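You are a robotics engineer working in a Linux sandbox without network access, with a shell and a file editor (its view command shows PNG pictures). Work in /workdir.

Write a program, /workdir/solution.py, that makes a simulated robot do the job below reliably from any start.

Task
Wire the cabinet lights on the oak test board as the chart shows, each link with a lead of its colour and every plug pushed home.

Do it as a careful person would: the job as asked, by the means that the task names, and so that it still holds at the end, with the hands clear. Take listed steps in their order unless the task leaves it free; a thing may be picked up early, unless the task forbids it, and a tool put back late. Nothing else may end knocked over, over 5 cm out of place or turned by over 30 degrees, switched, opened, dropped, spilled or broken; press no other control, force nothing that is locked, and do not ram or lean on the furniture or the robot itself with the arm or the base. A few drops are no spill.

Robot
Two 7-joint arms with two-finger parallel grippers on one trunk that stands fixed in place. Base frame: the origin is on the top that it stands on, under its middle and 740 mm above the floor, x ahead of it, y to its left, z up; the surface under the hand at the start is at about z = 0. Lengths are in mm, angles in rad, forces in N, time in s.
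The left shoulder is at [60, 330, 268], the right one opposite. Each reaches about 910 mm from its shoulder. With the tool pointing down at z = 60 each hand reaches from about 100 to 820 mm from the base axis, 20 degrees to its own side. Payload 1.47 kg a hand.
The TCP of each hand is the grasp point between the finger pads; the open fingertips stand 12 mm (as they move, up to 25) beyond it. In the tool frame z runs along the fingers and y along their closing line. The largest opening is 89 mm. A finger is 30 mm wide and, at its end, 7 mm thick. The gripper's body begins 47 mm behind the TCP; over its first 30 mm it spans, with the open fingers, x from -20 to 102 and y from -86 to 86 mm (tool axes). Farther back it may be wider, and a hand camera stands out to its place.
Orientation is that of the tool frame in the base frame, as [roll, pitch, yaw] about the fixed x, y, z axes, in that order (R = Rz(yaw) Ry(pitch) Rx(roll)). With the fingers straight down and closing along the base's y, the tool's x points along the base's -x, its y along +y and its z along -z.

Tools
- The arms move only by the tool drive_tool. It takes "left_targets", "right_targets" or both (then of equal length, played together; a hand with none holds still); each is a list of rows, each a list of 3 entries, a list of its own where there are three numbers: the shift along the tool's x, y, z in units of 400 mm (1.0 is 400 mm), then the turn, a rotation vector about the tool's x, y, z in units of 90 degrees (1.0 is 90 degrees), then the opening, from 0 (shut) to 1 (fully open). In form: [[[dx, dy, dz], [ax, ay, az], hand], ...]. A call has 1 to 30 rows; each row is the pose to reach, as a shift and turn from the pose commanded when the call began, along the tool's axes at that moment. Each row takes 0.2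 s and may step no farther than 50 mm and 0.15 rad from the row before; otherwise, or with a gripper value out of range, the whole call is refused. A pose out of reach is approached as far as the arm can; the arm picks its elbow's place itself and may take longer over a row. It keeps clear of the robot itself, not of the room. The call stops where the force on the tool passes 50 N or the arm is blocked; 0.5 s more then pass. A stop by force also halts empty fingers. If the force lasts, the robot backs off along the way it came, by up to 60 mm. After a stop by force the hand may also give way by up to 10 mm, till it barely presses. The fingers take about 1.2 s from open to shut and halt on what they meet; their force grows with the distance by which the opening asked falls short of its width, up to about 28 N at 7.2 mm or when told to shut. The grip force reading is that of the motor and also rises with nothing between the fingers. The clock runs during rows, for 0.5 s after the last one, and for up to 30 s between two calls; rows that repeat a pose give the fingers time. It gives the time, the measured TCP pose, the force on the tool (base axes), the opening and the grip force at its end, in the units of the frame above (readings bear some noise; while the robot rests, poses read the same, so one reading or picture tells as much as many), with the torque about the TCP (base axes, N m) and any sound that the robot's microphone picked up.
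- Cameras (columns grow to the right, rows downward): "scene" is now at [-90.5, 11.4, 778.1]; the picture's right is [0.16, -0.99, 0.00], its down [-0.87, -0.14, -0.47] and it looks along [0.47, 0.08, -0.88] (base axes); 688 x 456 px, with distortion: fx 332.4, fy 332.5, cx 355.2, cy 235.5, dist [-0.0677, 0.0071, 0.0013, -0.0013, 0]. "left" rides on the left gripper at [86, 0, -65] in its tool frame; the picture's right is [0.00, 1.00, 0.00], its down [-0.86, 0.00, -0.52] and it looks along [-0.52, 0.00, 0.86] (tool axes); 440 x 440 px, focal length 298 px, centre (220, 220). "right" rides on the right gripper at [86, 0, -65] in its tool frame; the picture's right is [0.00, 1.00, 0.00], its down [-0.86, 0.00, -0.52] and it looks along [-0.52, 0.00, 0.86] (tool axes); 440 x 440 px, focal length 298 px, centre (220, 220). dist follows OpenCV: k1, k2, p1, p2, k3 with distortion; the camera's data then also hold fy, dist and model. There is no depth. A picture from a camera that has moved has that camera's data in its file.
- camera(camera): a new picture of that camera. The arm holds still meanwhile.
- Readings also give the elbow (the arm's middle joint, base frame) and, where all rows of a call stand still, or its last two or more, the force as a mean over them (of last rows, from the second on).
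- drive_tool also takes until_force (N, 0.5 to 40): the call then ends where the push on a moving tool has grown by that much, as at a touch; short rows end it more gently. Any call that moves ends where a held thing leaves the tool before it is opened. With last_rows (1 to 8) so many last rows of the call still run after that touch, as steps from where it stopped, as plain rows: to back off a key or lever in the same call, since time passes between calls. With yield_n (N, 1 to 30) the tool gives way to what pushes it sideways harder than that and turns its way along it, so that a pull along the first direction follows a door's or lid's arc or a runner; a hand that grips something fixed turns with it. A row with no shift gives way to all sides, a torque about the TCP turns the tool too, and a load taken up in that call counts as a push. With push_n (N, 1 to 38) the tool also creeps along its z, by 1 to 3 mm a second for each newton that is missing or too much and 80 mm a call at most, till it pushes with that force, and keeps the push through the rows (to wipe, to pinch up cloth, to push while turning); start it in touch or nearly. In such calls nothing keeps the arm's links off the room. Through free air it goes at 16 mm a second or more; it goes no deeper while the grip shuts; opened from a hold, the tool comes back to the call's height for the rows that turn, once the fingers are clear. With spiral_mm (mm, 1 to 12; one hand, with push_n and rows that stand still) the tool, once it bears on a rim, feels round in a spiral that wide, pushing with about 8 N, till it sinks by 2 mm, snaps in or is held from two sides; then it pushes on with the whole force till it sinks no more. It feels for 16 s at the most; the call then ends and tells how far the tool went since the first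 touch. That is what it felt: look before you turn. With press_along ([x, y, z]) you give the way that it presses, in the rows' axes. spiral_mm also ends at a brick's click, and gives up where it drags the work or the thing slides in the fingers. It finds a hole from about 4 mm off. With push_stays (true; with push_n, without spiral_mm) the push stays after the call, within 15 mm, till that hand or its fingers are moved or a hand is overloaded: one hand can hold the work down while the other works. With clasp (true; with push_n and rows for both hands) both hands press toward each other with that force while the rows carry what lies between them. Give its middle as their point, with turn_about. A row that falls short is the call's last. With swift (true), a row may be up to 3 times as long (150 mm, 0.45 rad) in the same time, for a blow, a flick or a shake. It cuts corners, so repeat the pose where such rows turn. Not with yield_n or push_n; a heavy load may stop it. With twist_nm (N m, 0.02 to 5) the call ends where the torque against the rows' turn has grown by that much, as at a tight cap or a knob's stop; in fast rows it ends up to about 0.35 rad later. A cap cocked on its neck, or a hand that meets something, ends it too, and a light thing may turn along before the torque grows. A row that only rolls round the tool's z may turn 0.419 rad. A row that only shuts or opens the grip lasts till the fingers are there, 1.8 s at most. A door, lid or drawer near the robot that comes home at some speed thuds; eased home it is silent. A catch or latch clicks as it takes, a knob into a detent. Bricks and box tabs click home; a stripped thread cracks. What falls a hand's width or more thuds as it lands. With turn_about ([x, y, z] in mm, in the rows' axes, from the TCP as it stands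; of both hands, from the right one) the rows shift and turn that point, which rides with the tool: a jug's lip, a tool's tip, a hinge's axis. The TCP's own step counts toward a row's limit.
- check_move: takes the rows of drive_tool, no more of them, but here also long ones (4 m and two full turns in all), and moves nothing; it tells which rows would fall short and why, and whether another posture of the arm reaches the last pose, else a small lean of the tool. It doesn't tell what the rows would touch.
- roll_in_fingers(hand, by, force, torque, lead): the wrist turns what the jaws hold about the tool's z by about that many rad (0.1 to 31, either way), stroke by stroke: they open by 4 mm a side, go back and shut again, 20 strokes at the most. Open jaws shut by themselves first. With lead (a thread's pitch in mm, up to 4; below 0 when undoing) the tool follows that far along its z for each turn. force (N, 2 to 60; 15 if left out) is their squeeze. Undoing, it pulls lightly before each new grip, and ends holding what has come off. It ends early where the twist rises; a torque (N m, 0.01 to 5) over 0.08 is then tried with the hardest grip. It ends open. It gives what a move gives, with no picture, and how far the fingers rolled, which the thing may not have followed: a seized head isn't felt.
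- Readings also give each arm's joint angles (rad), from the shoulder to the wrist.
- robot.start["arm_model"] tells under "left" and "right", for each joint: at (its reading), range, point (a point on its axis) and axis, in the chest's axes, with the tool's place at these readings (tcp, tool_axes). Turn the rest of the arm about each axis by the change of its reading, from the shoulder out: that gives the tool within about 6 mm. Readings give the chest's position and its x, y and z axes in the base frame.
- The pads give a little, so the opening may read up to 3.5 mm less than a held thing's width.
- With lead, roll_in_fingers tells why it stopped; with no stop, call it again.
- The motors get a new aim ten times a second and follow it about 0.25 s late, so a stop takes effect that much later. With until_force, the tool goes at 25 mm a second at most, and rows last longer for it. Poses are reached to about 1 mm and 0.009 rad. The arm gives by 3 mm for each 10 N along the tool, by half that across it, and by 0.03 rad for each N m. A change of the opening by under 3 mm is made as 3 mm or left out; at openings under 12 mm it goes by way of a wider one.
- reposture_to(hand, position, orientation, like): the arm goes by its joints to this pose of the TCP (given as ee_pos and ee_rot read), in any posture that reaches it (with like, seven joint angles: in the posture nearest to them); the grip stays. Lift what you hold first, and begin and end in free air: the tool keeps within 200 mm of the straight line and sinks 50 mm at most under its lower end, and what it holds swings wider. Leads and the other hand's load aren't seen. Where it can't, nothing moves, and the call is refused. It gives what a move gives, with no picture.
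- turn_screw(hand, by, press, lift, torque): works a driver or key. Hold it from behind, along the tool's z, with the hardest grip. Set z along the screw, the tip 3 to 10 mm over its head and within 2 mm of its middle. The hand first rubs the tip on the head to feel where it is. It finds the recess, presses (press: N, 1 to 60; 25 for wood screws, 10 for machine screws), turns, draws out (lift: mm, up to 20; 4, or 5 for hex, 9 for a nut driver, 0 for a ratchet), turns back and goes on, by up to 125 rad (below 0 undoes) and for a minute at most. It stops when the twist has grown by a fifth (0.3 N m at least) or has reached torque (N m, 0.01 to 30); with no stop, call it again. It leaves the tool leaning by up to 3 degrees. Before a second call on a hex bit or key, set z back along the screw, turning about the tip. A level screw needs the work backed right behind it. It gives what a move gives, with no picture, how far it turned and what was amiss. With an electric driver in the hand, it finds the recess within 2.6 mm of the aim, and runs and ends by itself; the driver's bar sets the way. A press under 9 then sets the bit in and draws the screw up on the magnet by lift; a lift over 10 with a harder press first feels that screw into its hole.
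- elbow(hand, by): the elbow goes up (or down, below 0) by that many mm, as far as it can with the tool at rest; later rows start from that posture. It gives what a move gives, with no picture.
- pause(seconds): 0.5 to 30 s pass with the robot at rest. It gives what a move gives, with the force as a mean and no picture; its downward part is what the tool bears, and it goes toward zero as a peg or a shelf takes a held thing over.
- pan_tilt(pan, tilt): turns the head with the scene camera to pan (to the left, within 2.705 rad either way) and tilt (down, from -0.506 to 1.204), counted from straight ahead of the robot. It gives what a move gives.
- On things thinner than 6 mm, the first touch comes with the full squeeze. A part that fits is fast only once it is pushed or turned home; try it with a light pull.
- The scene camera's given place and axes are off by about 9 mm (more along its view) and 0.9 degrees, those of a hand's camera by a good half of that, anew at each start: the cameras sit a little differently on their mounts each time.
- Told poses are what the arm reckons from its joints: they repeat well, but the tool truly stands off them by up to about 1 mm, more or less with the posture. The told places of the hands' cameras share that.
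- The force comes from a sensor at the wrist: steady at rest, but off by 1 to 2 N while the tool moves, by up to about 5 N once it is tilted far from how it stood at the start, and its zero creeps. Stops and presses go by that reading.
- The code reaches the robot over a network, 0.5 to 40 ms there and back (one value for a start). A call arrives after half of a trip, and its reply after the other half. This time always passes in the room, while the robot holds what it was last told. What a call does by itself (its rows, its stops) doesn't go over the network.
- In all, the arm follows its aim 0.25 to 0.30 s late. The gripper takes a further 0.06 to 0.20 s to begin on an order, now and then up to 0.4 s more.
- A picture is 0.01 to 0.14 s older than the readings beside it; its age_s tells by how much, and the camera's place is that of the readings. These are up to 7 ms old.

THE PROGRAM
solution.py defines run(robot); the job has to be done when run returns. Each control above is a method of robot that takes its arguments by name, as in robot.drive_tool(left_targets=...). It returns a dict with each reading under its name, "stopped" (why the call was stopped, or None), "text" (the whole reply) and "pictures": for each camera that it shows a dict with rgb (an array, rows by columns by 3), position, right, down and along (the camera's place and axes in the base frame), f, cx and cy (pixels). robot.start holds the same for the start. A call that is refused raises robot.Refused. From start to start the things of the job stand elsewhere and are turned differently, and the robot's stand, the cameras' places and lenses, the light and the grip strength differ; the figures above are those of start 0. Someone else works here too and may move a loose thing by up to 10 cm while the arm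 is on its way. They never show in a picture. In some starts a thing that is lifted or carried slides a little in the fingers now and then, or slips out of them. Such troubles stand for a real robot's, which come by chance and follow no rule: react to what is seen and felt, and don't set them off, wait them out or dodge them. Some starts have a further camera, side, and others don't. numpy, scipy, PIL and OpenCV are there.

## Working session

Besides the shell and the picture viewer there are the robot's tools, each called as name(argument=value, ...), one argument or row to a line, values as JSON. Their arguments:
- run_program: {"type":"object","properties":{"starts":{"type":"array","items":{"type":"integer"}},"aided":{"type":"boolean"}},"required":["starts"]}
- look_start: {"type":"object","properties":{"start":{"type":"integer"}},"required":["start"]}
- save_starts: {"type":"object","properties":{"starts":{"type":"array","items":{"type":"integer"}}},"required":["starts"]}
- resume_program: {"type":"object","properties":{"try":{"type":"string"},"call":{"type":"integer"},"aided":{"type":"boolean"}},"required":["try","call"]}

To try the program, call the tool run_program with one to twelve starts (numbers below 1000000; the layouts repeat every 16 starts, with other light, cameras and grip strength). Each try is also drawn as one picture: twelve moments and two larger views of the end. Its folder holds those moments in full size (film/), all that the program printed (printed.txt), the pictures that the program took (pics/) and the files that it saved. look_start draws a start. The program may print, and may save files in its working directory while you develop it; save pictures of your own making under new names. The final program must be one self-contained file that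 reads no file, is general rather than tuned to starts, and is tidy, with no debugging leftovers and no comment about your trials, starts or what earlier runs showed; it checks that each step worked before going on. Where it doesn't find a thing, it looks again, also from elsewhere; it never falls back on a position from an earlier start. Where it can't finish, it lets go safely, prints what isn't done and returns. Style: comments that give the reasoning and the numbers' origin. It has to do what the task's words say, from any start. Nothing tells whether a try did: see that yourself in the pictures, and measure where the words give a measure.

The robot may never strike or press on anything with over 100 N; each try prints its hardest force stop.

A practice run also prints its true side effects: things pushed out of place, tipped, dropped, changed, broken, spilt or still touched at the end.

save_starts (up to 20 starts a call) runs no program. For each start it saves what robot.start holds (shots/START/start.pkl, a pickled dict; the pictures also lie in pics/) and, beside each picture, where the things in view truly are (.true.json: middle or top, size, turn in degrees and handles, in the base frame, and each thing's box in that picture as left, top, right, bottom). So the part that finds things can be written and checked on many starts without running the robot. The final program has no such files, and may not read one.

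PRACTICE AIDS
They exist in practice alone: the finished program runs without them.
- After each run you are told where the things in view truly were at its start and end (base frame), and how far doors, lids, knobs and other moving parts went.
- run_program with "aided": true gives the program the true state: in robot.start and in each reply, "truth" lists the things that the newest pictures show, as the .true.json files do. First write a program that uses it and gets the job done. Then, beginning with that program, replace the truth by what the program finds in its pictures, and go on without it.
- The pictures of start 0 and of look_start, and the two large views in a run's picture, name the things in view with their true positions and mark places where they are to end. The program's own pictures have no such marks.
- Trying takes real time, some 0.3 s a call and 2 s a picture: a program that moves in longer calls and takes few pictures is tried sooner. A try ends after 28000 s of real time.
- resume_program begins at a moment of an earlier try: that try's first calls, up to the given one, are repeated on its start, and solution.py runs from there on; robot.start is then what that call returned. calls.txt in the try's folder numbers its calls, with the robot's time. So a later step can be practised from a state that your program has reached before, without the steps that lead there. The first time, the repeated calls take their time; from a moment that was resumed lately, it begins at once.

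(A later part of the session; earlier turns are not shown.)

View /workdir/tmp/b.png

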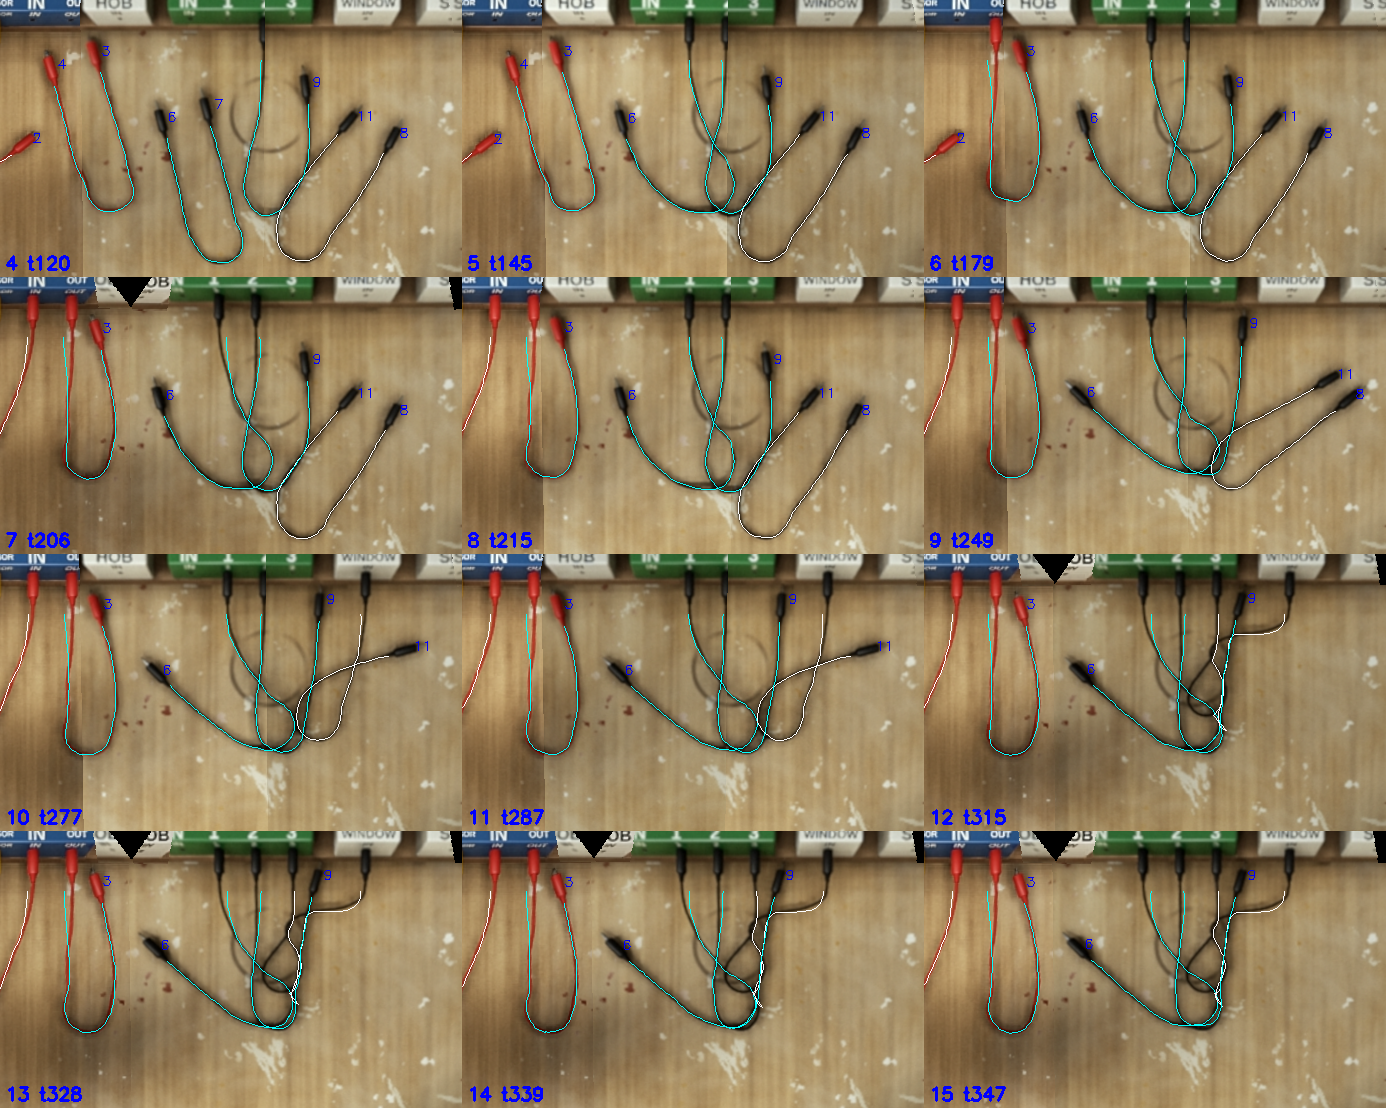

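View /workdir/tmp/a.png

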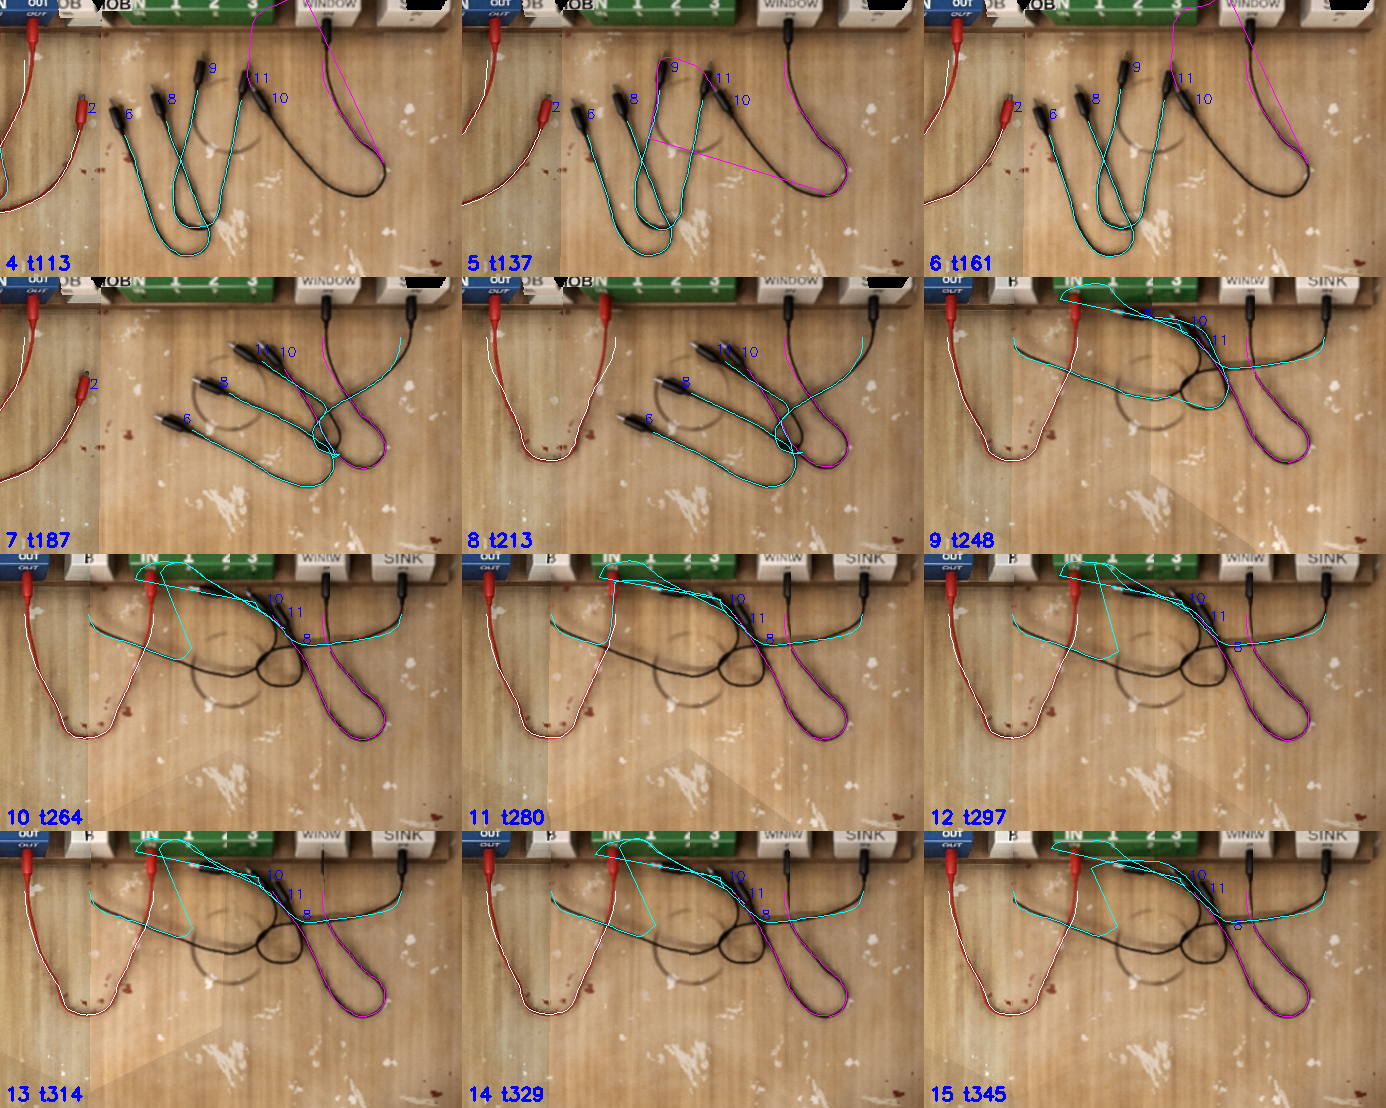

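```bash
cd /workdir && ls . src tmp runs 2>/dev/null | head -80 && wc -l src/* && cat build.sh && cat src/p1_base.py src/p2_board.py
```

```text
.:
build.sh
pics
runs
shots
solution.py
src
start0
tmp

runs:
002_start0
003_start0
004_start0
005_start0
006_start0
006_start13
007_start1
007_start2
007_start3
007_start4
007_start5
007_start6
007_start7
008_start10
008_start11
008_start12
008_start14
008_start15
008_start8
008_start9
009_start0
009_start6
010_start1
010_start2
010_start3
010_start4
010_start5
010_start7
010_start8
010_start9

src:
dev.py
e1.py
e2.py
e3.py
e4.py
e5.py
explib.py
p1_base.py
p2_board.py
p3_leads.py
p4_plan.py
p5_arms.py
p6_job.py

tmp:
a.png
b.png
boards.pkl
cal1.py
cal2.py
data.py
fing.py
g.py
he_left.npy
he_right.npy
lg.sh
mk.py
rv.py
sc0.png
sc1.png
sc2.png
sc3.png
t2.py
t3.py
t4.py
t5.py
t6.py
   81 src/dev.py
   21 src/e1.py
   25 src/e2.py
   24 src/e3.py
   29 src/e4.py
   17 src/e5.py
   59 src/explib.py
  207 src/p1_base.py
  111 src/p2_board.py
  198 src/p3_leads.py
  254 src/p4_plan.py
  144 src/p5_arms.py
  326 src/p6_job.py
 1496 total
#!/bin/sh
# usage: build.sh final | dev [held]
cd /workdir
cat src/p[1-6]_*.py > solution.py
if [ "$1" = dev ]; then echo "DEV_HELD = ${2:-0}" >> solution.py; cat src/dev.py >> solution.py; fi
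python3 -c "import ast;ast.parse(open('solution.py').read())" && wc -l solution.py
import itertools

import cv2
import numpy as np
from scipy.ndimage import gaussian_filter1d, map_coordinates, maximum_filter
from scipy.optimize import least_squares, minimize
from scipy.spatial.transform import Rotation

# ---------------------------------------------------------------------------
# The job and the things (lengths in mm, angles in rad, forces in N)
# ---------------------------------------------------------------------------

# The chart's rows: socket, colour of the lead, socket.
CHART = (
    ("SENSOR OUT", "yellow", "DIMMER SENSOR"),
    ("DRIVER OUT", "red", "DIMMER IN"),
    ("DIMMER OUT", "red", "SPLITTER IN"),
    ("SPLITTER 1", "black", "HOB IN"),
    ("SPLITTER 2", "black", "SINK IN"),
    ("SPLITTER 3", "black", "WINDOW IN"),
)
COLOURS = ("yellow", "red", "black")

# The board's own frame: u leads from the modules' common front into them, v
# along the board to the left. These sizes were triangulated in close pictures.
SOCKET_V = {
    "SENSOR OUT": 404.0, "DRIVER OUT": 269.0, "DIMMER SENSOR": 175.0,
    "DIMMER IN": 129.0, "DIMMER OUT": 83.0, "HOB IN": 0.0, "SPLITTER IN": -85.0,
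    "SPLITTER 1": -129.0, "SPLITTER 2": -173.0, "SPLITTER 3": -217.0,
    "WINDOW IN": -304.0, "SINK IN": -405.0,
}
SOCKET_COLOUR = {name: colour for a, colour, b in CHART for name in (a, b)}
SOCKET_Z = 36.0
DIMMER_V, SPLITTER_V, BOARD_V = (60.0, 198.0), (-242.0, -62.0), (-455.0, 448.0)
BOARD_TOP, MODULE_TOP, MODULE_DEPTH = 18.0, 58.0, 64.0
BOARD_LIP = 4.0                   # the oak stands out so far before the modules

# A plug: tapered sleeve, round body, pin. Its place is the middle of its body.
BODY_RADIUS = 6.5
BODY_HALF = 14.0
SLEEVE_END = 24.0                 # the cord begins so far behind the middle
PIN_LENGTH = {"yellow": 14.0, "red": 10.0, "black": 14.0}
PIN_RADIUS = {"yellow": 1.75, "red": 2.75, "black": 1.75}
CORD_RADIUS = 2.0
CORD_LENGTH = 390.0               # from sleeve to sleeve


# ---------------------------------------------------------------------------
# Small geometry
# ---------------------------------------------------------------------------

def heading(yaw):
    """Level unit vectors along a yaw and to the left of it."""
    c, s = np.cos(yaw), np.sin(yaw)
    return np.array([c, s]), np.array([-s, c])


def wrap(angle):
    return (angle + np.pi) % (2 * np.pi) - np.pi


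def at_height(xy, z):
    xy = np.asarray(xy, float)
    return np.concatenate([xy, np.broadcast_to(z, xy.shape[:-1])[..., None]], -1)


def tool_axes(yaw=0.0, tilt=0.0):
    """Fingers down, camera at the back; a tilt swings the fingertips forward."""
    return Rotation.from_euler("ZY", [yaw, np.pi - tilt]).as_matrix()


def fingertip(opening):
    """How far the fingertips stand beyond the TCP: they swing on 55 mm links."""
    return np.sqrt(55.0 ** 2 - (opening / 2 - 9.0) ** 2) - 30.0


def sample(image, uv):
    """Bilinear look-up at (column, row) positions; 0 outside the image."""
    return map_coordinates(image, [uv[..., 1], uv[..., 0]], order=1)


# ---------------------------------------------------------------------------
# The hand cameras
# ---------------------------------------------------------------------------

# The nominal mount in the tool frame, from the robot's description.
MOUNT_PLACE = np.array([86.0, 0.0, -65.0])
MOUNT_AXES = (Rotation.from_euler("y", -0.5435).as_matrix()
              @ np.array([[0.0, -1, 0], [1, 0, 0], [0, 0, 1]]))

# Straight stretches of a finger's outline: from, to, outward, number of points.
# In tool axes, y counted from the pad's face and z from the fingertip.
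FINGER_EDGES = (
    ((16.1, 3.0, -1.7), (16.1, 6.0, -1.7), (0, 0, 1), 4),
    ((16.1, 7.0, -4.5), (16.1, 7.0, -16.5), (0, 1, 0), 8),
    ((9.5, 0.2, -0.45), (-10.5, 0.2, -0.45), (0, -1, 0), 10),
    ((-14.5, 0.2, -7.5), (-14.5, 0.2, -35.5), (0, -1, 0), 12),
)
# Boxes that hold a finger and its links, in the same measure: x, y, z ranges.
FINGER_BOXES = (
    ((-17, 17), (-1, 8), (-45, 1)),
    ((-16, 16), (0, 14), (-50, -17)),
    ((-18, 18), (3, 26), (-75, -38)),
    ((-18, 18), (10, 60), (-75, -52)),
)


def on_finger(points, opening, side):
    return (points + [0, opening / 2, fingertip(opening)]) * [1, side, 1]


class View:
    """A picture with its camera's place and axes in some frame."""

    def __init__(self, rgb, place, axes, lens):
        self.rgb = np.asarray(rgb, np.float32)
        self.place, self.axes, self.lens = place, axes, lens
        self.free = np.ones(self.rgb.shape[:2], np.float32)   # 0 on the fingers

    def project(self, points):
        f, cx, cy = self.lens
        q = (np.asarray(points, float) - self.place) @ self.axes
        return q[..., :2] / np.maximum(q[..., 2:], 1.0) * f + [cx - 0.5, cy - 0.5]

    def look_up(self, points):
        """Colours at a grid of points, and whether each is in free view."""
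        uv = self.project(points).astype(np.float32)
        rgb = cv2.remap(self.rgb, uv, None, cv2.INTER_LINEAR, borderMode=cv2.BORDER_REPLICATE)
        return rgb, cv2.remap(self.free, uv, None, cv2.INTER_LINEAR) > 0.99

    def at_level(self, points, z):
        """Where the lines of sight through these points meet the height z."""
        way = np.asarray(points, float) - self.place
        return (self.place + way * (z - self.place[2]) / way[..., 2:])[..., :2]


def mount_pose(error):
    """The camera in the tool frame, given its shift and turn off the nominal."""
    return MOUNT_PLACE + error[:3], MOUNT_AXES @ Rotation.from_rotvec(error[3:6]).as_matrix()


def finger_outline(opening, error, lens):
    """Pixels along both fingers' outlines, with their outward normals."""
    points, ahead, outside = [], [], []
    for side, (a, b, out, count) in itertools.product((1, -1), FINGER_EDGES):
        line = np.linspace(a, b, count)
        points.append(on_finger(line, opening, side))
        ahead.append(on_finger(line + 0.01 * np.subtract(b, a), opening, side))
        outside.append(on_finger(line + 0.1 * np.array(out), opening, side))
    view = View(np.zeros((1, 1, 3)), *mount_pose(error), lens)
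    p, q, o = (view.project(np.vstack(v)) for v in (points, ahead, outside))
    normal = (q - p)[:, ::-1] * [1, -1]
    normal *= np.sign(((o - p) * normal).sum(1))[:, None]
    return p, normal / np.linalg.norm(normal, axis=1)[:, None]


def fit_mount(shots, lens):
    """Find how a hand camera really sits, from its black fingers' outlines.

    shots holds (rgb, opening) pairs. Gives the mount's error (shift, turn, and
    by how many pixels blur eats into the fingers) and the share of the outline
    that agrees with it.
    """
    shots = [(np.asarray(rgb, np.float32).max(2), opening) for rgb, opening in shots]

    # A shift of up to 20 mm first, by the brightness step across the outline.
    steps = np.arange(-20.0, 20.1)
    shifts = np.array(list(itertools.product(steps, steps, steps[::4]))) @ MOUNT_AXES.T
    contrast = np.zeros(len(shifts))
    for grey, opening in shots:
        soft = cv2.GaussianBlur(np.minimum(grey, 90), (0, 0), 1.5)
        points = np.vstack([on_finger(np.linspace(a, b, n // 2), opening, side)
                            for side in (1, -1) for a, b, _, n in FINGER_EDGES])
        normal = finger_outline(opening, np.zeros(6), lens)[1][::2]
        uv = View(grey, MOUNT_PLACE, MOUNT_AXES, lens).project(points - shifts[:, None])
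        contrast += (sample(soft, uv + 3 * normal) - sample(soft, uv - 3 * normal)).sum(1)
    error = np.r_[shifts[contrast.argmax()], np.zeros(4)]

    def misfit(e, seen):
        off = []
        for (_, opening), (edge, sharp) in zip(shots, seen):
            p, normal = finger_outline(opening, e, lens)
            off.append((((edge - p) * normal).sum(1) + e[6])[sharp])
        return np.concatenate(off + [e[:3] / 10, e[3:6] / 0.01, e[6:]])

    for reach in (6, 3, 2):
        across = np.arange(-reach - 4, reach + 4.1, 0.25)
        seen = []
        for grey, opening in shots:
            p, normal = finger_outline(opening, error, lens)
            profile = sample(grey, p[:, None] + normal[:, None] * across[:, None])
            rise = gaussian_filter1d(profile, 4, axis=1, order=1)
            rise = (rise * (np.roll(profile, 12, 1) < 70))[:, 16:-16]
            seen.append((p + normal * across[16:-16][rise.argmax(1), None], rise.max(1) > 1.5))
        error = least_squares(misfit, error, args=(seen,), loss="soft_l1", f_scale=0.4).x
    agreeing = (np.abs(misfit(error, seen)[:-7]) < 1.0).sum()
    return error, agreeing / sum(len(edge) for edge, _ in seen)


def finger_mask(opening, error, lens, shape):
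    """1 where the picture is free of the hand's own fingers."""
    free = np.ones(shape, np.float32)
    view = View(np.zeros((1, 1, 3)), *mount_pose(error), lens)
    for side, box in itertools.product((1, -1), FINGER_BOXES):
        corners = on_finger(np.array(list(itertools.product(*box)), float), opening, side)
        cv2.fillConvexPoly(free, cv2.convexHull(view.project(corners).round().astype(np.int32)), 0)
    return cv2.erode(free, np.ones((3, 3)))


# ---------------------------------------------------------------------------
# Finding the board and its sockets
# ---------------------------------------------------------------------------

class Board:
    """The board's place: the origin of its frame in the base frame, and its yaw."""

    def __init__(self, origin, yaw):
        self.origin, self.yaw = np.asarray(origin, float), float(yaw)
        self.into, self.along = heading(self.yaw)

    def point(self, u, v):
        return self.origin + np.multiply.outer(u, self.into) + np.multiply.outer(v, self.along)

    def uv(self, xy):
        offset = np.asarray(xy)[..., :2] - self.origin
        return offset @ self.into, offset @ self.along

    def socket(self, name):
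        return self.point(0.0, SOCKET_V[name])

    def covers(self, xy, margin=0.0):
        """Whether points lie on the board or behind it."""
        u, v = self.uv(xy)
        return (u > -BOARD_LIP - margin) & (v > BOARD_V[0] - margin) & (v < BOARD_V[1] + margin)


def find_board(views):
    """Place the board by its blue dimmer and green splitter; None if not seen.

    The chart shows the same colours, but never as two such blocks in a row
    with bare oak before them.
    """
    probes = []
    for view in views:
        r, g, b = np.moveaxis(cv2.GaussianBlur(view.rgb, (0, 0), 1.5), 2, 0)
        light = r + g + b + 30
        blue = np.clip((b - r) / light / 0.12, 0, 1) * (b > g)
        green = np.clip((g - np.maximum(r, b)) / light / 0.08, 0, 1)
        for tint, (v0, v1) in ((blue, DIMMER_V), (green, SPLITTER_V)):
            run = np.linspace(v0 + 5, v1 - 5, 10)
            inside = ([(u, v, MODULE_TOP) for u in (6, 25, MODULE_DEPTH - 5) for v in run]
                      + [(0, v, BOARD_TOP + 8) for v in run])
            outside = ([(u, v, z) for u, z in ((-BOARD_LIP, 8), (-25, 0)) for v in run]
                       + [(u, v, MODULE_TOP) for u in (5, 20, 35, 50) for v in (v0 - 9, v1 + 9)]
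                       + [(0, v, z) for z in (28, 38, 48) for v in (v0 - 6, v1 + 6)])
            probes.append((view, tint * view.free, np.array(inside), np.array(outside)))

    def fit(origins, yaw):
        """The share of the two blocks that is seen in its colour, 0 to 1."""
        into, along = heading(yaw)
        shares = []
        for view, tint, *groups in probes:
            within, around = (
                sample(tint, view.project(at_height(
                    origins[:, None] + g[:, :1] * into + g[:, 1:2] * along, g[:, 2]))).mean(1)
                for g in groups)
            shares.append(within - around)
        return np.reshape(shares, (len(views), 2, -1)).max(0).mean(0)

    origins = np.array(list(itertools.product(np.arange(380.0, 660, 9), np.arange(-260.0, 260, 9))))
    tries = [(fit(origins, yaw), yaw) for yaw in np.arange(-0.3, 0.31, 0.05)]
    shares, yaw = max(tries, key=lambda t: t[0].max())
    first = np.r_[origins[shares.argmax()], yaw * 200]
    best = minimize(lambda p: -fit(p[None, :2], p[2] / 200)[0], first, method="Nelder-Mead",
                    options={"initial_simplex": first + np.vstack([np.zeros(3), 5 * np.eye(3)])})
    return Board(best.x[:2], best.x[2] / 200) if -best.fun > 0.5 else None


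def find_socket(view, board, name, reach):
    """A socket's place on the table's plan, sought within reach of the board's.

    It shows as a black hole with something lighter all round it: its metal rim.
    """
    step, hole = 0.25, PIN_RADIUS[SOCKET_COLOUR[name]]
    half = int((reach + 5) / step)
    dz, dv = np.mgrid[-half:half + 1, -half:half + 1] * step
    face = at_height(board.point(0 * dv, SOCKET_V[name] + dv), SOCKET_Z + dz)
    rgb, free = view.look_up(face)
    grey = np.sqrt(rgb.mean(2) + 4)
    ky, kx = np.mgrid[-18:19, -18:19] * step
    radius, sector = np.hypot(kx, ky), np.floor(np.arctan2(ky, kx) / (np.pi / 3)) % 6

    def mean_over(mask):
        return cv2.filter2D(grey, -1, (mask / mask.sum()).astype(np.float32))

    rim = np.array([mean_over((np.abs(radius - hole - 0.8) < 0.4) & (sector == k)) for k in range(6)])
    score = (rim.min(0) + rim.mean(0)) / 2 - mean_over(radius < hole - 0.3)
    usable = (np.hypot(dv, dz) <= reach) & (cv2.erode(free.astype(np.uint8), np.ones((37, 37))) > 0)
    score = np.where(usable, score, 0)
    peak = np.unravel_index(score.argmax(), score.shape)
    off_peak = np.hypot(dv - dv[peak], dz - dz[peak])
    if score[peak] < 0.35 or not usable[off_peak < 1.0].all():
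        return None
    weight = np.maximum(score - 0.7 * score[peak], 0) * (off_peak < 2.5)
    return view.at_level(np.average(face.reshape(-1, 3), 0, weight.ravel()), SOCKET_Z)


def fit_board(board, sightings):
    """The board's place that suits (socket, place) sightings best, and each one's miss."""
    v = np.array([SOCKET_V[name] for name, _ in sightings])
    seen = np.array([place for _, place in sightings])

    def miss(p):
        return (Board(p[:2], p[2]).point(0 * v, v) - seen).ravel()

    p = least_squares(miss, np.r_[board.origin, board.yaw], x_scale=[1, 1, 0.003],
                      loss="soft_l1", f_scale=1.0).x
    return Board(p[:2], p[2]), np.hypot(*miss(p).reshape(-1, 2).T)
```

```bash
cd /workdir && cat src/p3_leads.py src/p4_plan.py
```

```text
# ---------------------------------------------------------------------------
# Finding plugs and cords
# ---------------------------------------------------------------------------

def paint(view, board):
    """Give a view its tints: how much of each lead's colour every pixel holds.

    Each pixel is set against the bare wood around it, which takes out the
    light and the camera's cast. Against wood, red plastic keeps its red but
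    loses 0.65 of its green, and yellow has 0.6 less blue than green. Black
    keeps a fifth of the light, or in its gleams at least loses the wood's
    warmth; shadows keep more than half of both.
    """
    height, width = view.free.shape
    f, cx, cy = view.lens
    rows, columns = np.mgrid[:height, :width] + 0.5
    rays = np.stack([(columns - cx) / f, (rows - cy) / f, np.ones_like(rows)], -1) @ view.axes.T
    rays[..., 2] = np.minimum(rays[..., 2], -0.05)
    on_table = (view.free > 0) & ~board.covers(view.at_level(view.place + rays, 0.0), 3.0)
    if on_table.sum() < 500:
        on_table = view.free > 0
    wood = np.where(on_table[..., None], view.rgb, np.median(view.rgb[on_table], 0))
    wood = cv2.resize(wood, None, fx=0.25, fy=0.25, interpolation=cv2.INTER_AREA).astype(np.uint8)
    window = int(80.0 * f / view.place[2] / 4) | 1       # 80 mm: six plugs wide
    wood = cv2.resize(cv2.medianBlur(wood, window), (width, height)).astype(np.float32)
    rgb = cv2.GaussianBlur(view.rgb, (0, 0), 0.6)
    r, g, b = np.moveaxis(rgb / (wood + 1), 2, 0)
    warmth = (rgb[..., 0] - rgb[..., 2]) / np.maximum(wood[..., 0] - wood[..., 2], 25)
    red, yellow = (r - g - 0.05) / 0.55, (g - b - 0.05) / 0.45
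    black = np.maximum((0.6 - np.maximum(r, g)) / 0.34,
                       np.minimum((0.47 - warmth) / 0.26, (0.9 - r) / 0.2))
    black = np.minimum(black, 1) - 2 * np.maximum(red, 0) - 2 * np.maximum(yellow, 0)
    view.tints = {name: np.clip(tint, 0, 1) * view.free
                  for name, tint in (("red", red), ("yellow", yellow), ("black", black))}
    view.board = board
    return view


def patch(along, across):
    """Points in a plug's own frame, mirrored about its axis."""
    return np.array([(s, side * t) for s in along for t in across for side in (1, -1)], float)


# Where a plug seen from above shows its colour and where it doesn't, with weights.
PLUG_PATTERN = (
    (patch(np.arange(-12, 13, 3), (1.5, 4.0, 5.5)), 1.0),     # body
    (patch(np.arange(-31, -15, 3), (0.7,)), 0.35),            # sleeve and cord
    (patch(np.arange(-12, 13, 3), (8.5, 10.5)), -0.5),        # beside the body
    (patch(np.arange(-28, -17, 3), (5.5, 7.0)), -0.2),        # beside the sleeve
    (patch((16.5, 18.5, 21), (4.0, 6.0)), -0.3),              # beside the pin
    (patch(np.arange(23, 39, 3), (0.7,)), -0.35),             # the pin's tip and beyond
)
PATTERN_POINTS = np.vstack([points for points, _ in PLUG_PATTERN])
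PATTERN_WEIGHTS = np.concatenate([np.full(len(p), w / len(p)) for p, w in PLUG_PATTERN])
PATTERN_BODY = len(PLUG_PATTERN[0][0])


class Plug:
    """A plug lying on the table: its colour, middle and the yaw of its pin."""

    def __init__(self, colour, xy, yaw, score=0.0):
        self.colour, self.xy, self.yaw, self.score = colour, np.asarray(xy, float), wrap(yaw), score

    def point(self, along, across=0.0):
        ahead, left = heading(self.yaw)
        return self.xy + np.multiply.outer(along, ahead) + np.multiply.outer(across, left)


def plug_scores(view, colour, poses):
    """How well a plug at each (x, y, yaw) suits the picture: 1.35 at best."""
    c, s = np.cos(poses[:, 2:]), np.sin(poses[:, 2:])
    along, across = PATTERN_POINTS.T
    xy = np.stack([poses[:, :1] + c * along - s * across, poses[:, 1:2] + s * along + c * across], -1)
    tint = sample(view.tints[colour], view.project(at_height(xy, BODY_RADIUS))) * ~view.board.covers(xy, 5.0)
    # A gap in the body tells more against a plug than a cord beside it does.
    gap = 1 - tint[:, :PATTERN_BODY].mean(1)
    return tint @ PATTERN_WEIGHTS - gap


def fit_plug(view, colour, xy, yaws):
    """The plug that suits the picture best within some 8 mm of a place."""
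    steps = np.arange(-6.0, 6.1, 3)
    poses = np.array(list(itertools.product(xy[0] + steps, xy[1] + steps, yaws)))
    for shift, turn in ((1.5, 0.08), (0.7, 0.04), (0.3, 0.015), (0, 0)):
        scores = plug_scores(view, colour, poses)
        best = poses[scores.argmax()]
        poses = best + np.array(list(itertools.product((-2, -1, 0, 1, 2), repeat=3))) * [shift, shift, turn]
    return Plug(colour, best[:2], best[2], scores.max())


def find_plugs(view, board, colour):
    """All loose plugs of a colour that a picture shows whole."""
    x, y = np.meshgrid(np.arange(60.0, 640, 1.5), np.arange(-640.0, 640, 1.5), indexing="ij")
    grid = np.stack([x, y], -1)
    tint = sample(view.tints[colour], view.project(at_height(grid, BODY_RADIUS)))
    # Only a plug's body fills a disc 10 mm wide; a cord fills half of it.
    disc = cv2.getStructuringElement(cv2.MORPH_ELLIPSE, (7, 7)).astype(np.float32)
    filled = cv2.GaussianBlur(cv2.filter2D(tint, -1, disc / disc.sum()), (0, 0), 2.5)
    peaks = (filled > 0.55) & (filled == maximum_filter(filled, 7)) & ~board.covers(grid, 4.0)
    plugs = [fit_plug(view, colour, xy, np.arange(-np.pi, np.pi, np.pi / 12)) for xy in grid[peaks]]
    outline = np.array([-30.0, -14, -14, 14, 14, 26]), np.array([0.0, 9, -9, 9, -9, 0])
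    return [plug for plug in plugs if plug.score > 0.3
            and sample(view.free, view.project(at_height(plug.point(*outline), BODY_RADIUS))).min() > 0.9]


def distinct(plugs):
    """The best of each group of sightings that overlap, best first."""
    kept = []
    for plug in sorted(plugs, key=lambda p: -p.score):
        spine = plug.point(np.array([-10.0, 0, 10]))
        if all(np.linalg.norm(spine[:, None] - other.point(np.array([-10.0, 0, 10])), axis=2).min() > 8
               for other in kept):
            kept.append(plug)
    return kept


def tints_at(views, points):
    """Every colour's tint at some points, each from the nearest view that shows it.

    The last entry is 1 where no view does.
    """
    found = np.zeros((len(COLOURS),) + points.shape[:-1])
    nearest = np.full(points.shape[:-1], np.inf)
    for view in views:
        uv = view.project(points)
        distance = np.linalg.norm(points - view.place, axis=-1)
        better = (sample(view.free, uv) > 0.99) & (distance < nearest)
        nearest[better] = distance[better]
        found[:, better] = [sample(view.tints[colour], uv[better]) for colour in COLOURS]
    return dict(zip(COLOURS + ("unseen",), [*found, np.isinf(nearest) * 1.0]))


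def socket_filled(views, board, name):
    """Whether a plug's body stands out of a socket; None if that isn't in view."""
    u, v = np.meshgrid(np.arange(-27.0, -11, 3), np.arange(-4.0, 4.1, 2))
    tints = tints_at(views, at_height(board.point(u, SOCKET_V[name] + v), SOCKET_Z))
    return None if tints["unseen"].mean() > 0.2 else bool(tints[SOCKET_COLOUR[name]].mean() > 0.5)


class Trace:
    """The likeliest ways that a cord takes from a plug, to beyond its middle.

    A beam search: every step costs for the colour it lacks and for its bend,
    so that a way keeps straight on where cords cross.
    """
    STEP, BEAM = 4.0, 250
    TURNS = np.array([-0.45, -0.3, -0.18, -0.08, 0, 0.08, 0.18, 0.3, 0.45])

    def __init__(self, views, plug, z):
        ways = np.array([[*plug.point(-SLEEVE_END, t), plug.yaw + np.pi + a, 0.0, 0]
                         for t in (-3, -1.5, 0, 1.5, 3) for a in (-0.1, 0, 0.1)])
        self.steps = [ways]                  # rows of x, y, heading, cost, parent
        for step in range(1, int((CORD_LENGTH / 2 + 40) / self.STEP)):
            parent = np.repeat(np.arange(len(ways)), len(self.TURNS))
            turn = np.tile(self.TURNS, len(ways))
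            way = ways[parent, 2] + turn
            xy = ways[parent, :2] + self.STEP * heading(way)[0].T
            tints = tints_at(views, at_height(xy, sag(z, step * self.STEP)))
            hidden = np.max([t for name, t in tints.items() if name != plug.colour], 0)
            seen = np.maximum(np.minimum(tints[plug.colour] * 1.6, 1), 0.7 * hidden)
            cost = ways[parent, 3] + 1 - seen + 6 * turn ** 2
            order = np.argsort(cost)
            cells = np.round(np.c_[xy / 2.0, wrap(way) / 0.2]) @ [1e6, 1e3, 1]
            keep = order[np.sort(np.unique(cells[order], return_index=True)[1])[:self.BEAM]]
            ways = np.c_[xy, way, cost, parent][keep]
            self.steps.append(ways)

    def path(self, step, index):
        points = []
        for ways in self.steps[step::-1]:
            points.append(ways[index, :2])
            index = int(ways[index, 4])
        return np.array(points[::-1])

    def likeliest(self, steps):
        """The first steps of the way that has done best a little further on."""
        return self.path(steps + 8, 0)[:steps]

    def join(self, other):
        """The cost and the course of the best cord from this plug to another."""
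        half = int(CORD_LENGTH / 2 / self.STEP)
        mine, best = self.steps[half], (np.inf,)
        for step in range(half - 8, len(other.steps)):
            theirs = other.steps[step]
            gap = np.linalg.norm(mine[:, None, :2] - theirs[:, :2], axis=2)
            kink = wrap(mine[:, None, 2] - theirs[:, 2] - np.pi)
            cost = (mine[:, None, 3] + theirs[:, 3] + gap / 2 + 6 * kink ** 2
                    + ((step - half) * self.STEP / 15) ** 2)
            best = min(best, (cost.min(), step, *np.unravel_index(cost.argmin(), cost.shape)))
        cost, step, i, j = best
        return cost, np.vstack([self.path(half, i), other.path(step, j)[::-1]])


def sag(z, run):
    """A cord's height so far behind a plug at height z: it is down within 90 mm."""
    return CORD_RADIUS + (z - CORD_RADIUS) * (1 + np.cos(np.pi * np.minimum(run / 90.0, 1))) / 2


# ---------------------------------------------------------------------------
# Which plug is which, and which goes in next
# ---------------------------------------------------------------------------

class End:
    """One end of a lead: where its plug was last seen, and its socket once it is in."""

    def __init__(self, plug):
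        self.colour, self.plug = plug.colour, plug
        self.other = self.socket = None
        self.cord = None          # its course, from this end on
        self.setbacks = 0
        self.pinned = False       # the fingers have found something lying over its plug


def pairings(items):
    """All ways to split some items into pairs."""
    if not items:
        yield []
    for k in range(1, len(items)):
        for rest in pairings(items[1:k] + items[k + 1:]):
            yield [(items[0], items[k])] + rest


def cords_between(views, plugs, heights):
    """For each two plugs, the cost and the course of a cord between them."""
    traces = [Trace(views, plug, z) for plug, z in zip(plugs, heights)]
    cords = {}
    for a, b in itertools.combinations(range(len(plugs)), 2):
        cost, course = traces[a].join(traces[b])
        cost = min(cost, 35.0)    # beyond that no cord was seen at all
        cords[a, b], cords[b, a] = (cost, course), (cost, course[::-1])
    return cords


def unlike_abreast(a, b):
    """How far two plugs are from lying side by side, pointing the same way."""
    along, across = heading(a.yaw + wrap(b.yaw - a.yaw) / 2) @ (b.xy - a.xy)
    return 3 * np.log1p(np.array([along / 3, (abs(across) - 60) / 3, wrap(b.yaw - a.yaw) / 0.04]) ** 2).sum()


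def pair_up(views, plugs):
    """Join the plugs of one colour into leads, and give their ends.

    Where two cords meet at a shallow angle, a picture can't tell whether they
    cross or only touch. It then counts that a lead laid out folded in two has
    its plugs abreast, as far apart as its bend is wide: some 60 mm.
    """
    cords = cords_between(views, plugs, [BODY_RADIUS] * len(plugs))

    def cost(a, b):
        return cords[a, b][0] + unlike_abreast(plugs[a], plugs[b])

    ends = [End(plug) for plug in plugs]
    for a, b in min(pairings(list(range(len(plugs)))), key=lambda ps: sum(cost(*p) for p in ps)):
        ends[a].other, ends[b].other = ends[b], ends[a]
        ends[a].cord, ends[b].cord = cords[a, b][1], cords[b, a][1]
    return ends


def follow(views, ends, found):
    """Tell which of the plugs found is which loose end, all of one colour.

    A plug that lies as it lay is the same plug. Of those that have moved, the
    nearer is the likelier, and the cords have their say.
    """
    loose = [end for end in ends if end.socket is None]
    plugged = [end for end in ends if end.socket]
    cords = cords_between(views, found + [end.plug for end in plugged],
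                          [BODY_RADIUS] * len(found) + [SOCKET_Z] * len(plugged))

    def unlikely(end, plug):
        moved = np.linalg.norm(plug.xy - end.plug.xy) + 20 * abs(wrap(plug.yaw - end.plug.yaw))
        return 6 * np.log1p((moved / 8) ** 2) - 60 * plug.score

    single = {(end, k): unlikely(end, plug) for end in loose for k, plug in enumerate(found)}
    fixed = {end: len(found) + k for k, end in enumerate(plugged)}

    def cost(index):
        return (sum(single[end, index[end]] for end in loose)
                + sum(cords[index[end], index[end.other]][0] for end in ends) / 2)

    index = min(({**fixed, **dict(zip(loose, choice))}
                 for choice in itertools.permutations(range(len(found)), len(loose))), key=cost)
    for end in loose:
        end.plug = found[index[end]]
    for end in ends:
        end.cord = cords[index[end], index[end.other]][1]


def wirings(ends):
    """Every way to give the ends their sockets that suits the chart and what is plugged."""
    per_colour = []
    for colour in COLOURS:
        links = [(a, b) for a, c, b in CHART if c == colour]
        mine = [end for end in ends if end.colour == colour]
        firsts = [end for end in mine if mine.index(end) < mine.index(end.other)]
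        options = []
        for order in itertools.permutations(links):
            for turned in itertools.product(*((link, link[::-1]) for link in order)):
                wiring = {}
                for end, (a, b) in zip(firsts, turned):
                    wiring[end], wiring[end.other] = a, b
                if all(end.socket in (None, wiring[end]) for end in mine):
                    options.append(wiring)
        per_colour.append(options)
    return [{**a, **b, **c} for a, b, c in itertools.product(*per_colour)]


def distance_to_course(points, course):
    """How far each point is from a line of straight pieces."""
    start, run = course[:-1], np.diff(course, axis=0)
    offset = np.asarray(points)[..., None, :] - start
    share = np.clip((offset * run).sum(-1) / np.maximum((run ** 2).sum(-1), 1e-6), 0, 1)
    return np.linalg.norm(offset - share[..., None] * run, axis=-1).min(-1)


def lay_when_plugged(board, end, socket):
    """Roughly how an end's cord will lie: straight out of the socket, then to its bend."""
    return np.vstack([board.point(np.array([0.0, -85.0]), SOCKET_V[socket]), end.cord[len(end.cord) * 2 // 5]])


def next_move(board, ends, hindered):
    """The end to plug in next, and its socket.

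    A plugged cord falls over the loose plugs before its socket, so those go
    first. Of the wirings with the shortest ways, the one is taken that can be
    done with the fewest plugs buried.
    """
    loose = [end for end in ends if end.socket is None]
    grips = np.array([end.plug.point(GRIP_AT) for end in loose])
    way, buried = {}, {}
    for end, socket in itertools.product(loose, SOCKET_V):
        if SOCKET_COLOUR[socket] == end.colour:
            way[end, socket] = ((board.uv(end.plug.xy)[1] - SOCKET_V[socket]) / 150) ** 2
            gap = distance_to_course(grips, lay_when_plugged(board, end, socket))
            buried[end, socket] = dict(zip(loose, np.clip((45 - gap) / 22, 0, 1)))

    def ways(wiring):
        """The cost of the ways to the sockets, and of leads whose legs would cross."""
        crossed = sum((board.uv(end.plug.xy)[1] > board.uv(end.other.plug.xy)[1])
                      != (SOCKET_V[wiring[end]] > SOCKET_V[wiring[end.other]]) for end in loose)
        return 0.15 * (sum(way[end, wiring[end]] for end in loose) + crossed)

    def rehearse(wiring):
        left, order, total = list(loose), [], ways(wiring)
        while left:
            costs = [sum(buried[end, wiring[end]][o] for o in left if o is not end)
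                     + (0.0 if order else hindered[end] + 0.3 * end.setbacks)
                     + (0.0 if end.other not in left else 0.05) for end in left]
            total += min(costs)
            order.append(left.pop(int(np.argmin(costs))))
        return total, order[0], wiring[order[0]]

    return min(map(rehearse, sorted(wirings(ends), key=ways)[:60]), key=lambda r: r[0])[1:]


# ---------------------------------------------------------------------------
# Room for the fingers
# ---------------------------------------------------------------------------

FINGER_HALF = 16.0                # half a finger's width
FINGER_REACH = 25.0               # the tips stand so far beyond the TCP when nearly shut
# A finger's thickness at some heights over its tip, from its outline in a picture.
FINGER_HEIGHTS, FINGER_THICKNESS = (0, 18, 20, 40, 47, 58), (7, 7, 11, 11, 16, 25)
# Gripped so far behind its middle, a plug goes home with the fingers 5 mm off the module.
GRIP_AT = -7.0
BODY_OPENING, CORD_OPENING = 23.0, 16.0
HANGING = 60.0                    # so much of a plugged cord is too high for a fingertip to pass over


class Grip:
    """A place for the fingers on a lead: the TCP, the yaw and the opening to come with."""

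    def __init__(self, xy, yaw, opening, along, backwards=False):
        self.xy, self.yaw, self.opening = np.asarray(xy, float), wrap(yaw), opening
        self.along = along            # how far ahead of the plug's middle
        self.backwards = backwards    # the pin points to the camera's side

    def reversed(self):
        return Grip(self.xy, self.yaw + np.pi, self.opening, self.along, True)

    def points(self, along, across):
        ahead, left = heading(self.yaw)
        return self.xy + np.multiply.outer(along, ahead) + np.multiply.outer(across, left)

    def count_within(self, points, half):
        """How many points lie along the fingers, up to half a width off the middle."""
        along, across = heading(self.yaw) @ (points - self.xy).T
        return int(((np.abs(along) < FINGER_HALF + CORD_RADIUS) & (np.abs(across) < half)).sum())


def body_grip(plug, along=GRIP_AT, askew=0.0):
    """Fingers that come askew open wider, and turn the plug their way as they shut."""
    return Grip(plug.point(along), plug.yaw + askew, BODY_OPENING + 2 * BODY_HALF * abs(np.sin(askew)), along)


def cord_grips(plug, cord):
    """Grips on the sleeve and on the cord up to its middle."""
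    course = np.vstack([plug.point(np.arange(-4.0, -SLEEVE_END, -Trace.STEP)), cord[:len(cord) // 2]])
    grips = []
    for k in range(7, len(course) - 3):
        dx, dy = course[k - 3] - course[k + 3]
        grips.append(Grip(course[k - 3:k + 4].mean(0), np.arctan2(dy, dx), CORD_OPENING, -4.0 - k * Trace.STEP))
    return grips


def blocked(board, ends, grip):
    """Whether the fingers would meet the board, a module, or a plug that is in or its hanging cord."""
    def outline(z):
        half = grip.opening / 2 + np.interp(z, FINGER_HEIGHTS, FINGER_THICKNESS)
        along, across = np.meshgrid(np.linspace(-FINGER_HALF, FINGER_HALF, 7), np.linspace(-half, half, 13))
        return grip.points(along.ravel(), across.ravel())

    if board.covers(outline(BOARD_TOP), 2.0).any() or board.covers(outline(MODULE_TOP), 2.0 - BOARD_LIP).any():
        return True
    u, v = board.uv(outline(SOCKET_Z + BODY_RADIUS))
    for end in ends:
        if end.socket:
            if ((u > -BODY_HALF - SLEEVE_END) & (np.abs(v - SOCKET_V[end.socket]) < BODY_RADIUS + 2.5)).any():
                return True
            # A cord that only grazes a finger's back is brushed aside.
            if grip.count_within(end.cord[:int(HANGING / Trace.STEP)], grip.opening / 2 + FINGER_THICKNESS[0]):
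                return True
    return False


def clutter(views, board, ends, end, grip, margin=1.0):
    """Roughly how many mm² of other leads lie where the fingers come down, or between them."""
    half = grip.opening / 2 + FINGER_THICKNESS[0] + margin
    along, across = np.meshgrid(np.arange(-FINGER_HALF - margin, FINGER_HALF + margin, 1.5),
                                np.arange(-half, half, 1.5))
    xy = grip.points(along.ravel(), across.ravel())
    xy = xy[~board.covers(xy, 8.0)]                       # the board's shadow is no cord
    own = np.minimum(distance_to_course(xy, end.plug.point(np.array([-BODY_HALF, 22.0]))) - BODY_RADIUS,
                     distance_to_course(xy, end.cord[:len(end.cord) // 2]) - CORD_RADIUS) < 4.0
    tints = tints_at(views, at_height(xy[~own], CORD_RADIUS))
    seen = 1.5 ** 2 * (np.max([tints[colour] for colour in COLOURS], 0) > 0.55).sum()
    # The traces also tell of cords that run along the lead itself.
    others = [o for o in ends if o is not end]
    cords = np.vstack([o.cord[:len(o.cord) // 2] for o in others])
    plugs = np.vstack([o.plug.point(np.arange(-SLEEVE_END, BODY_HALF + 10, Trace.STEP)) for o in others])
    traced = Trace.STEP * (2 * CORD_RADIUS * grip.count_within(cords, half + CORD_RADIUS)
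                           + 2 * BODY_RADIUS * grip.count_within(plugs, half + BODY_RADIUS - 2))
    return max(seen, traced)


def lies_by_plug(ends, end, grip):
    """Whether a finger would come down on the body of another loose plug."""
    return any(grip.count_within(o.plug.point(np.arange(-BODY_HALF, BODY_HALF + 1, 4)),
                                 grip.opening / 2 + FINGER_THICKNESS[0] + BODY_RADIUS - 1)
               for o in ends if o is not end and o.socket is None)
```

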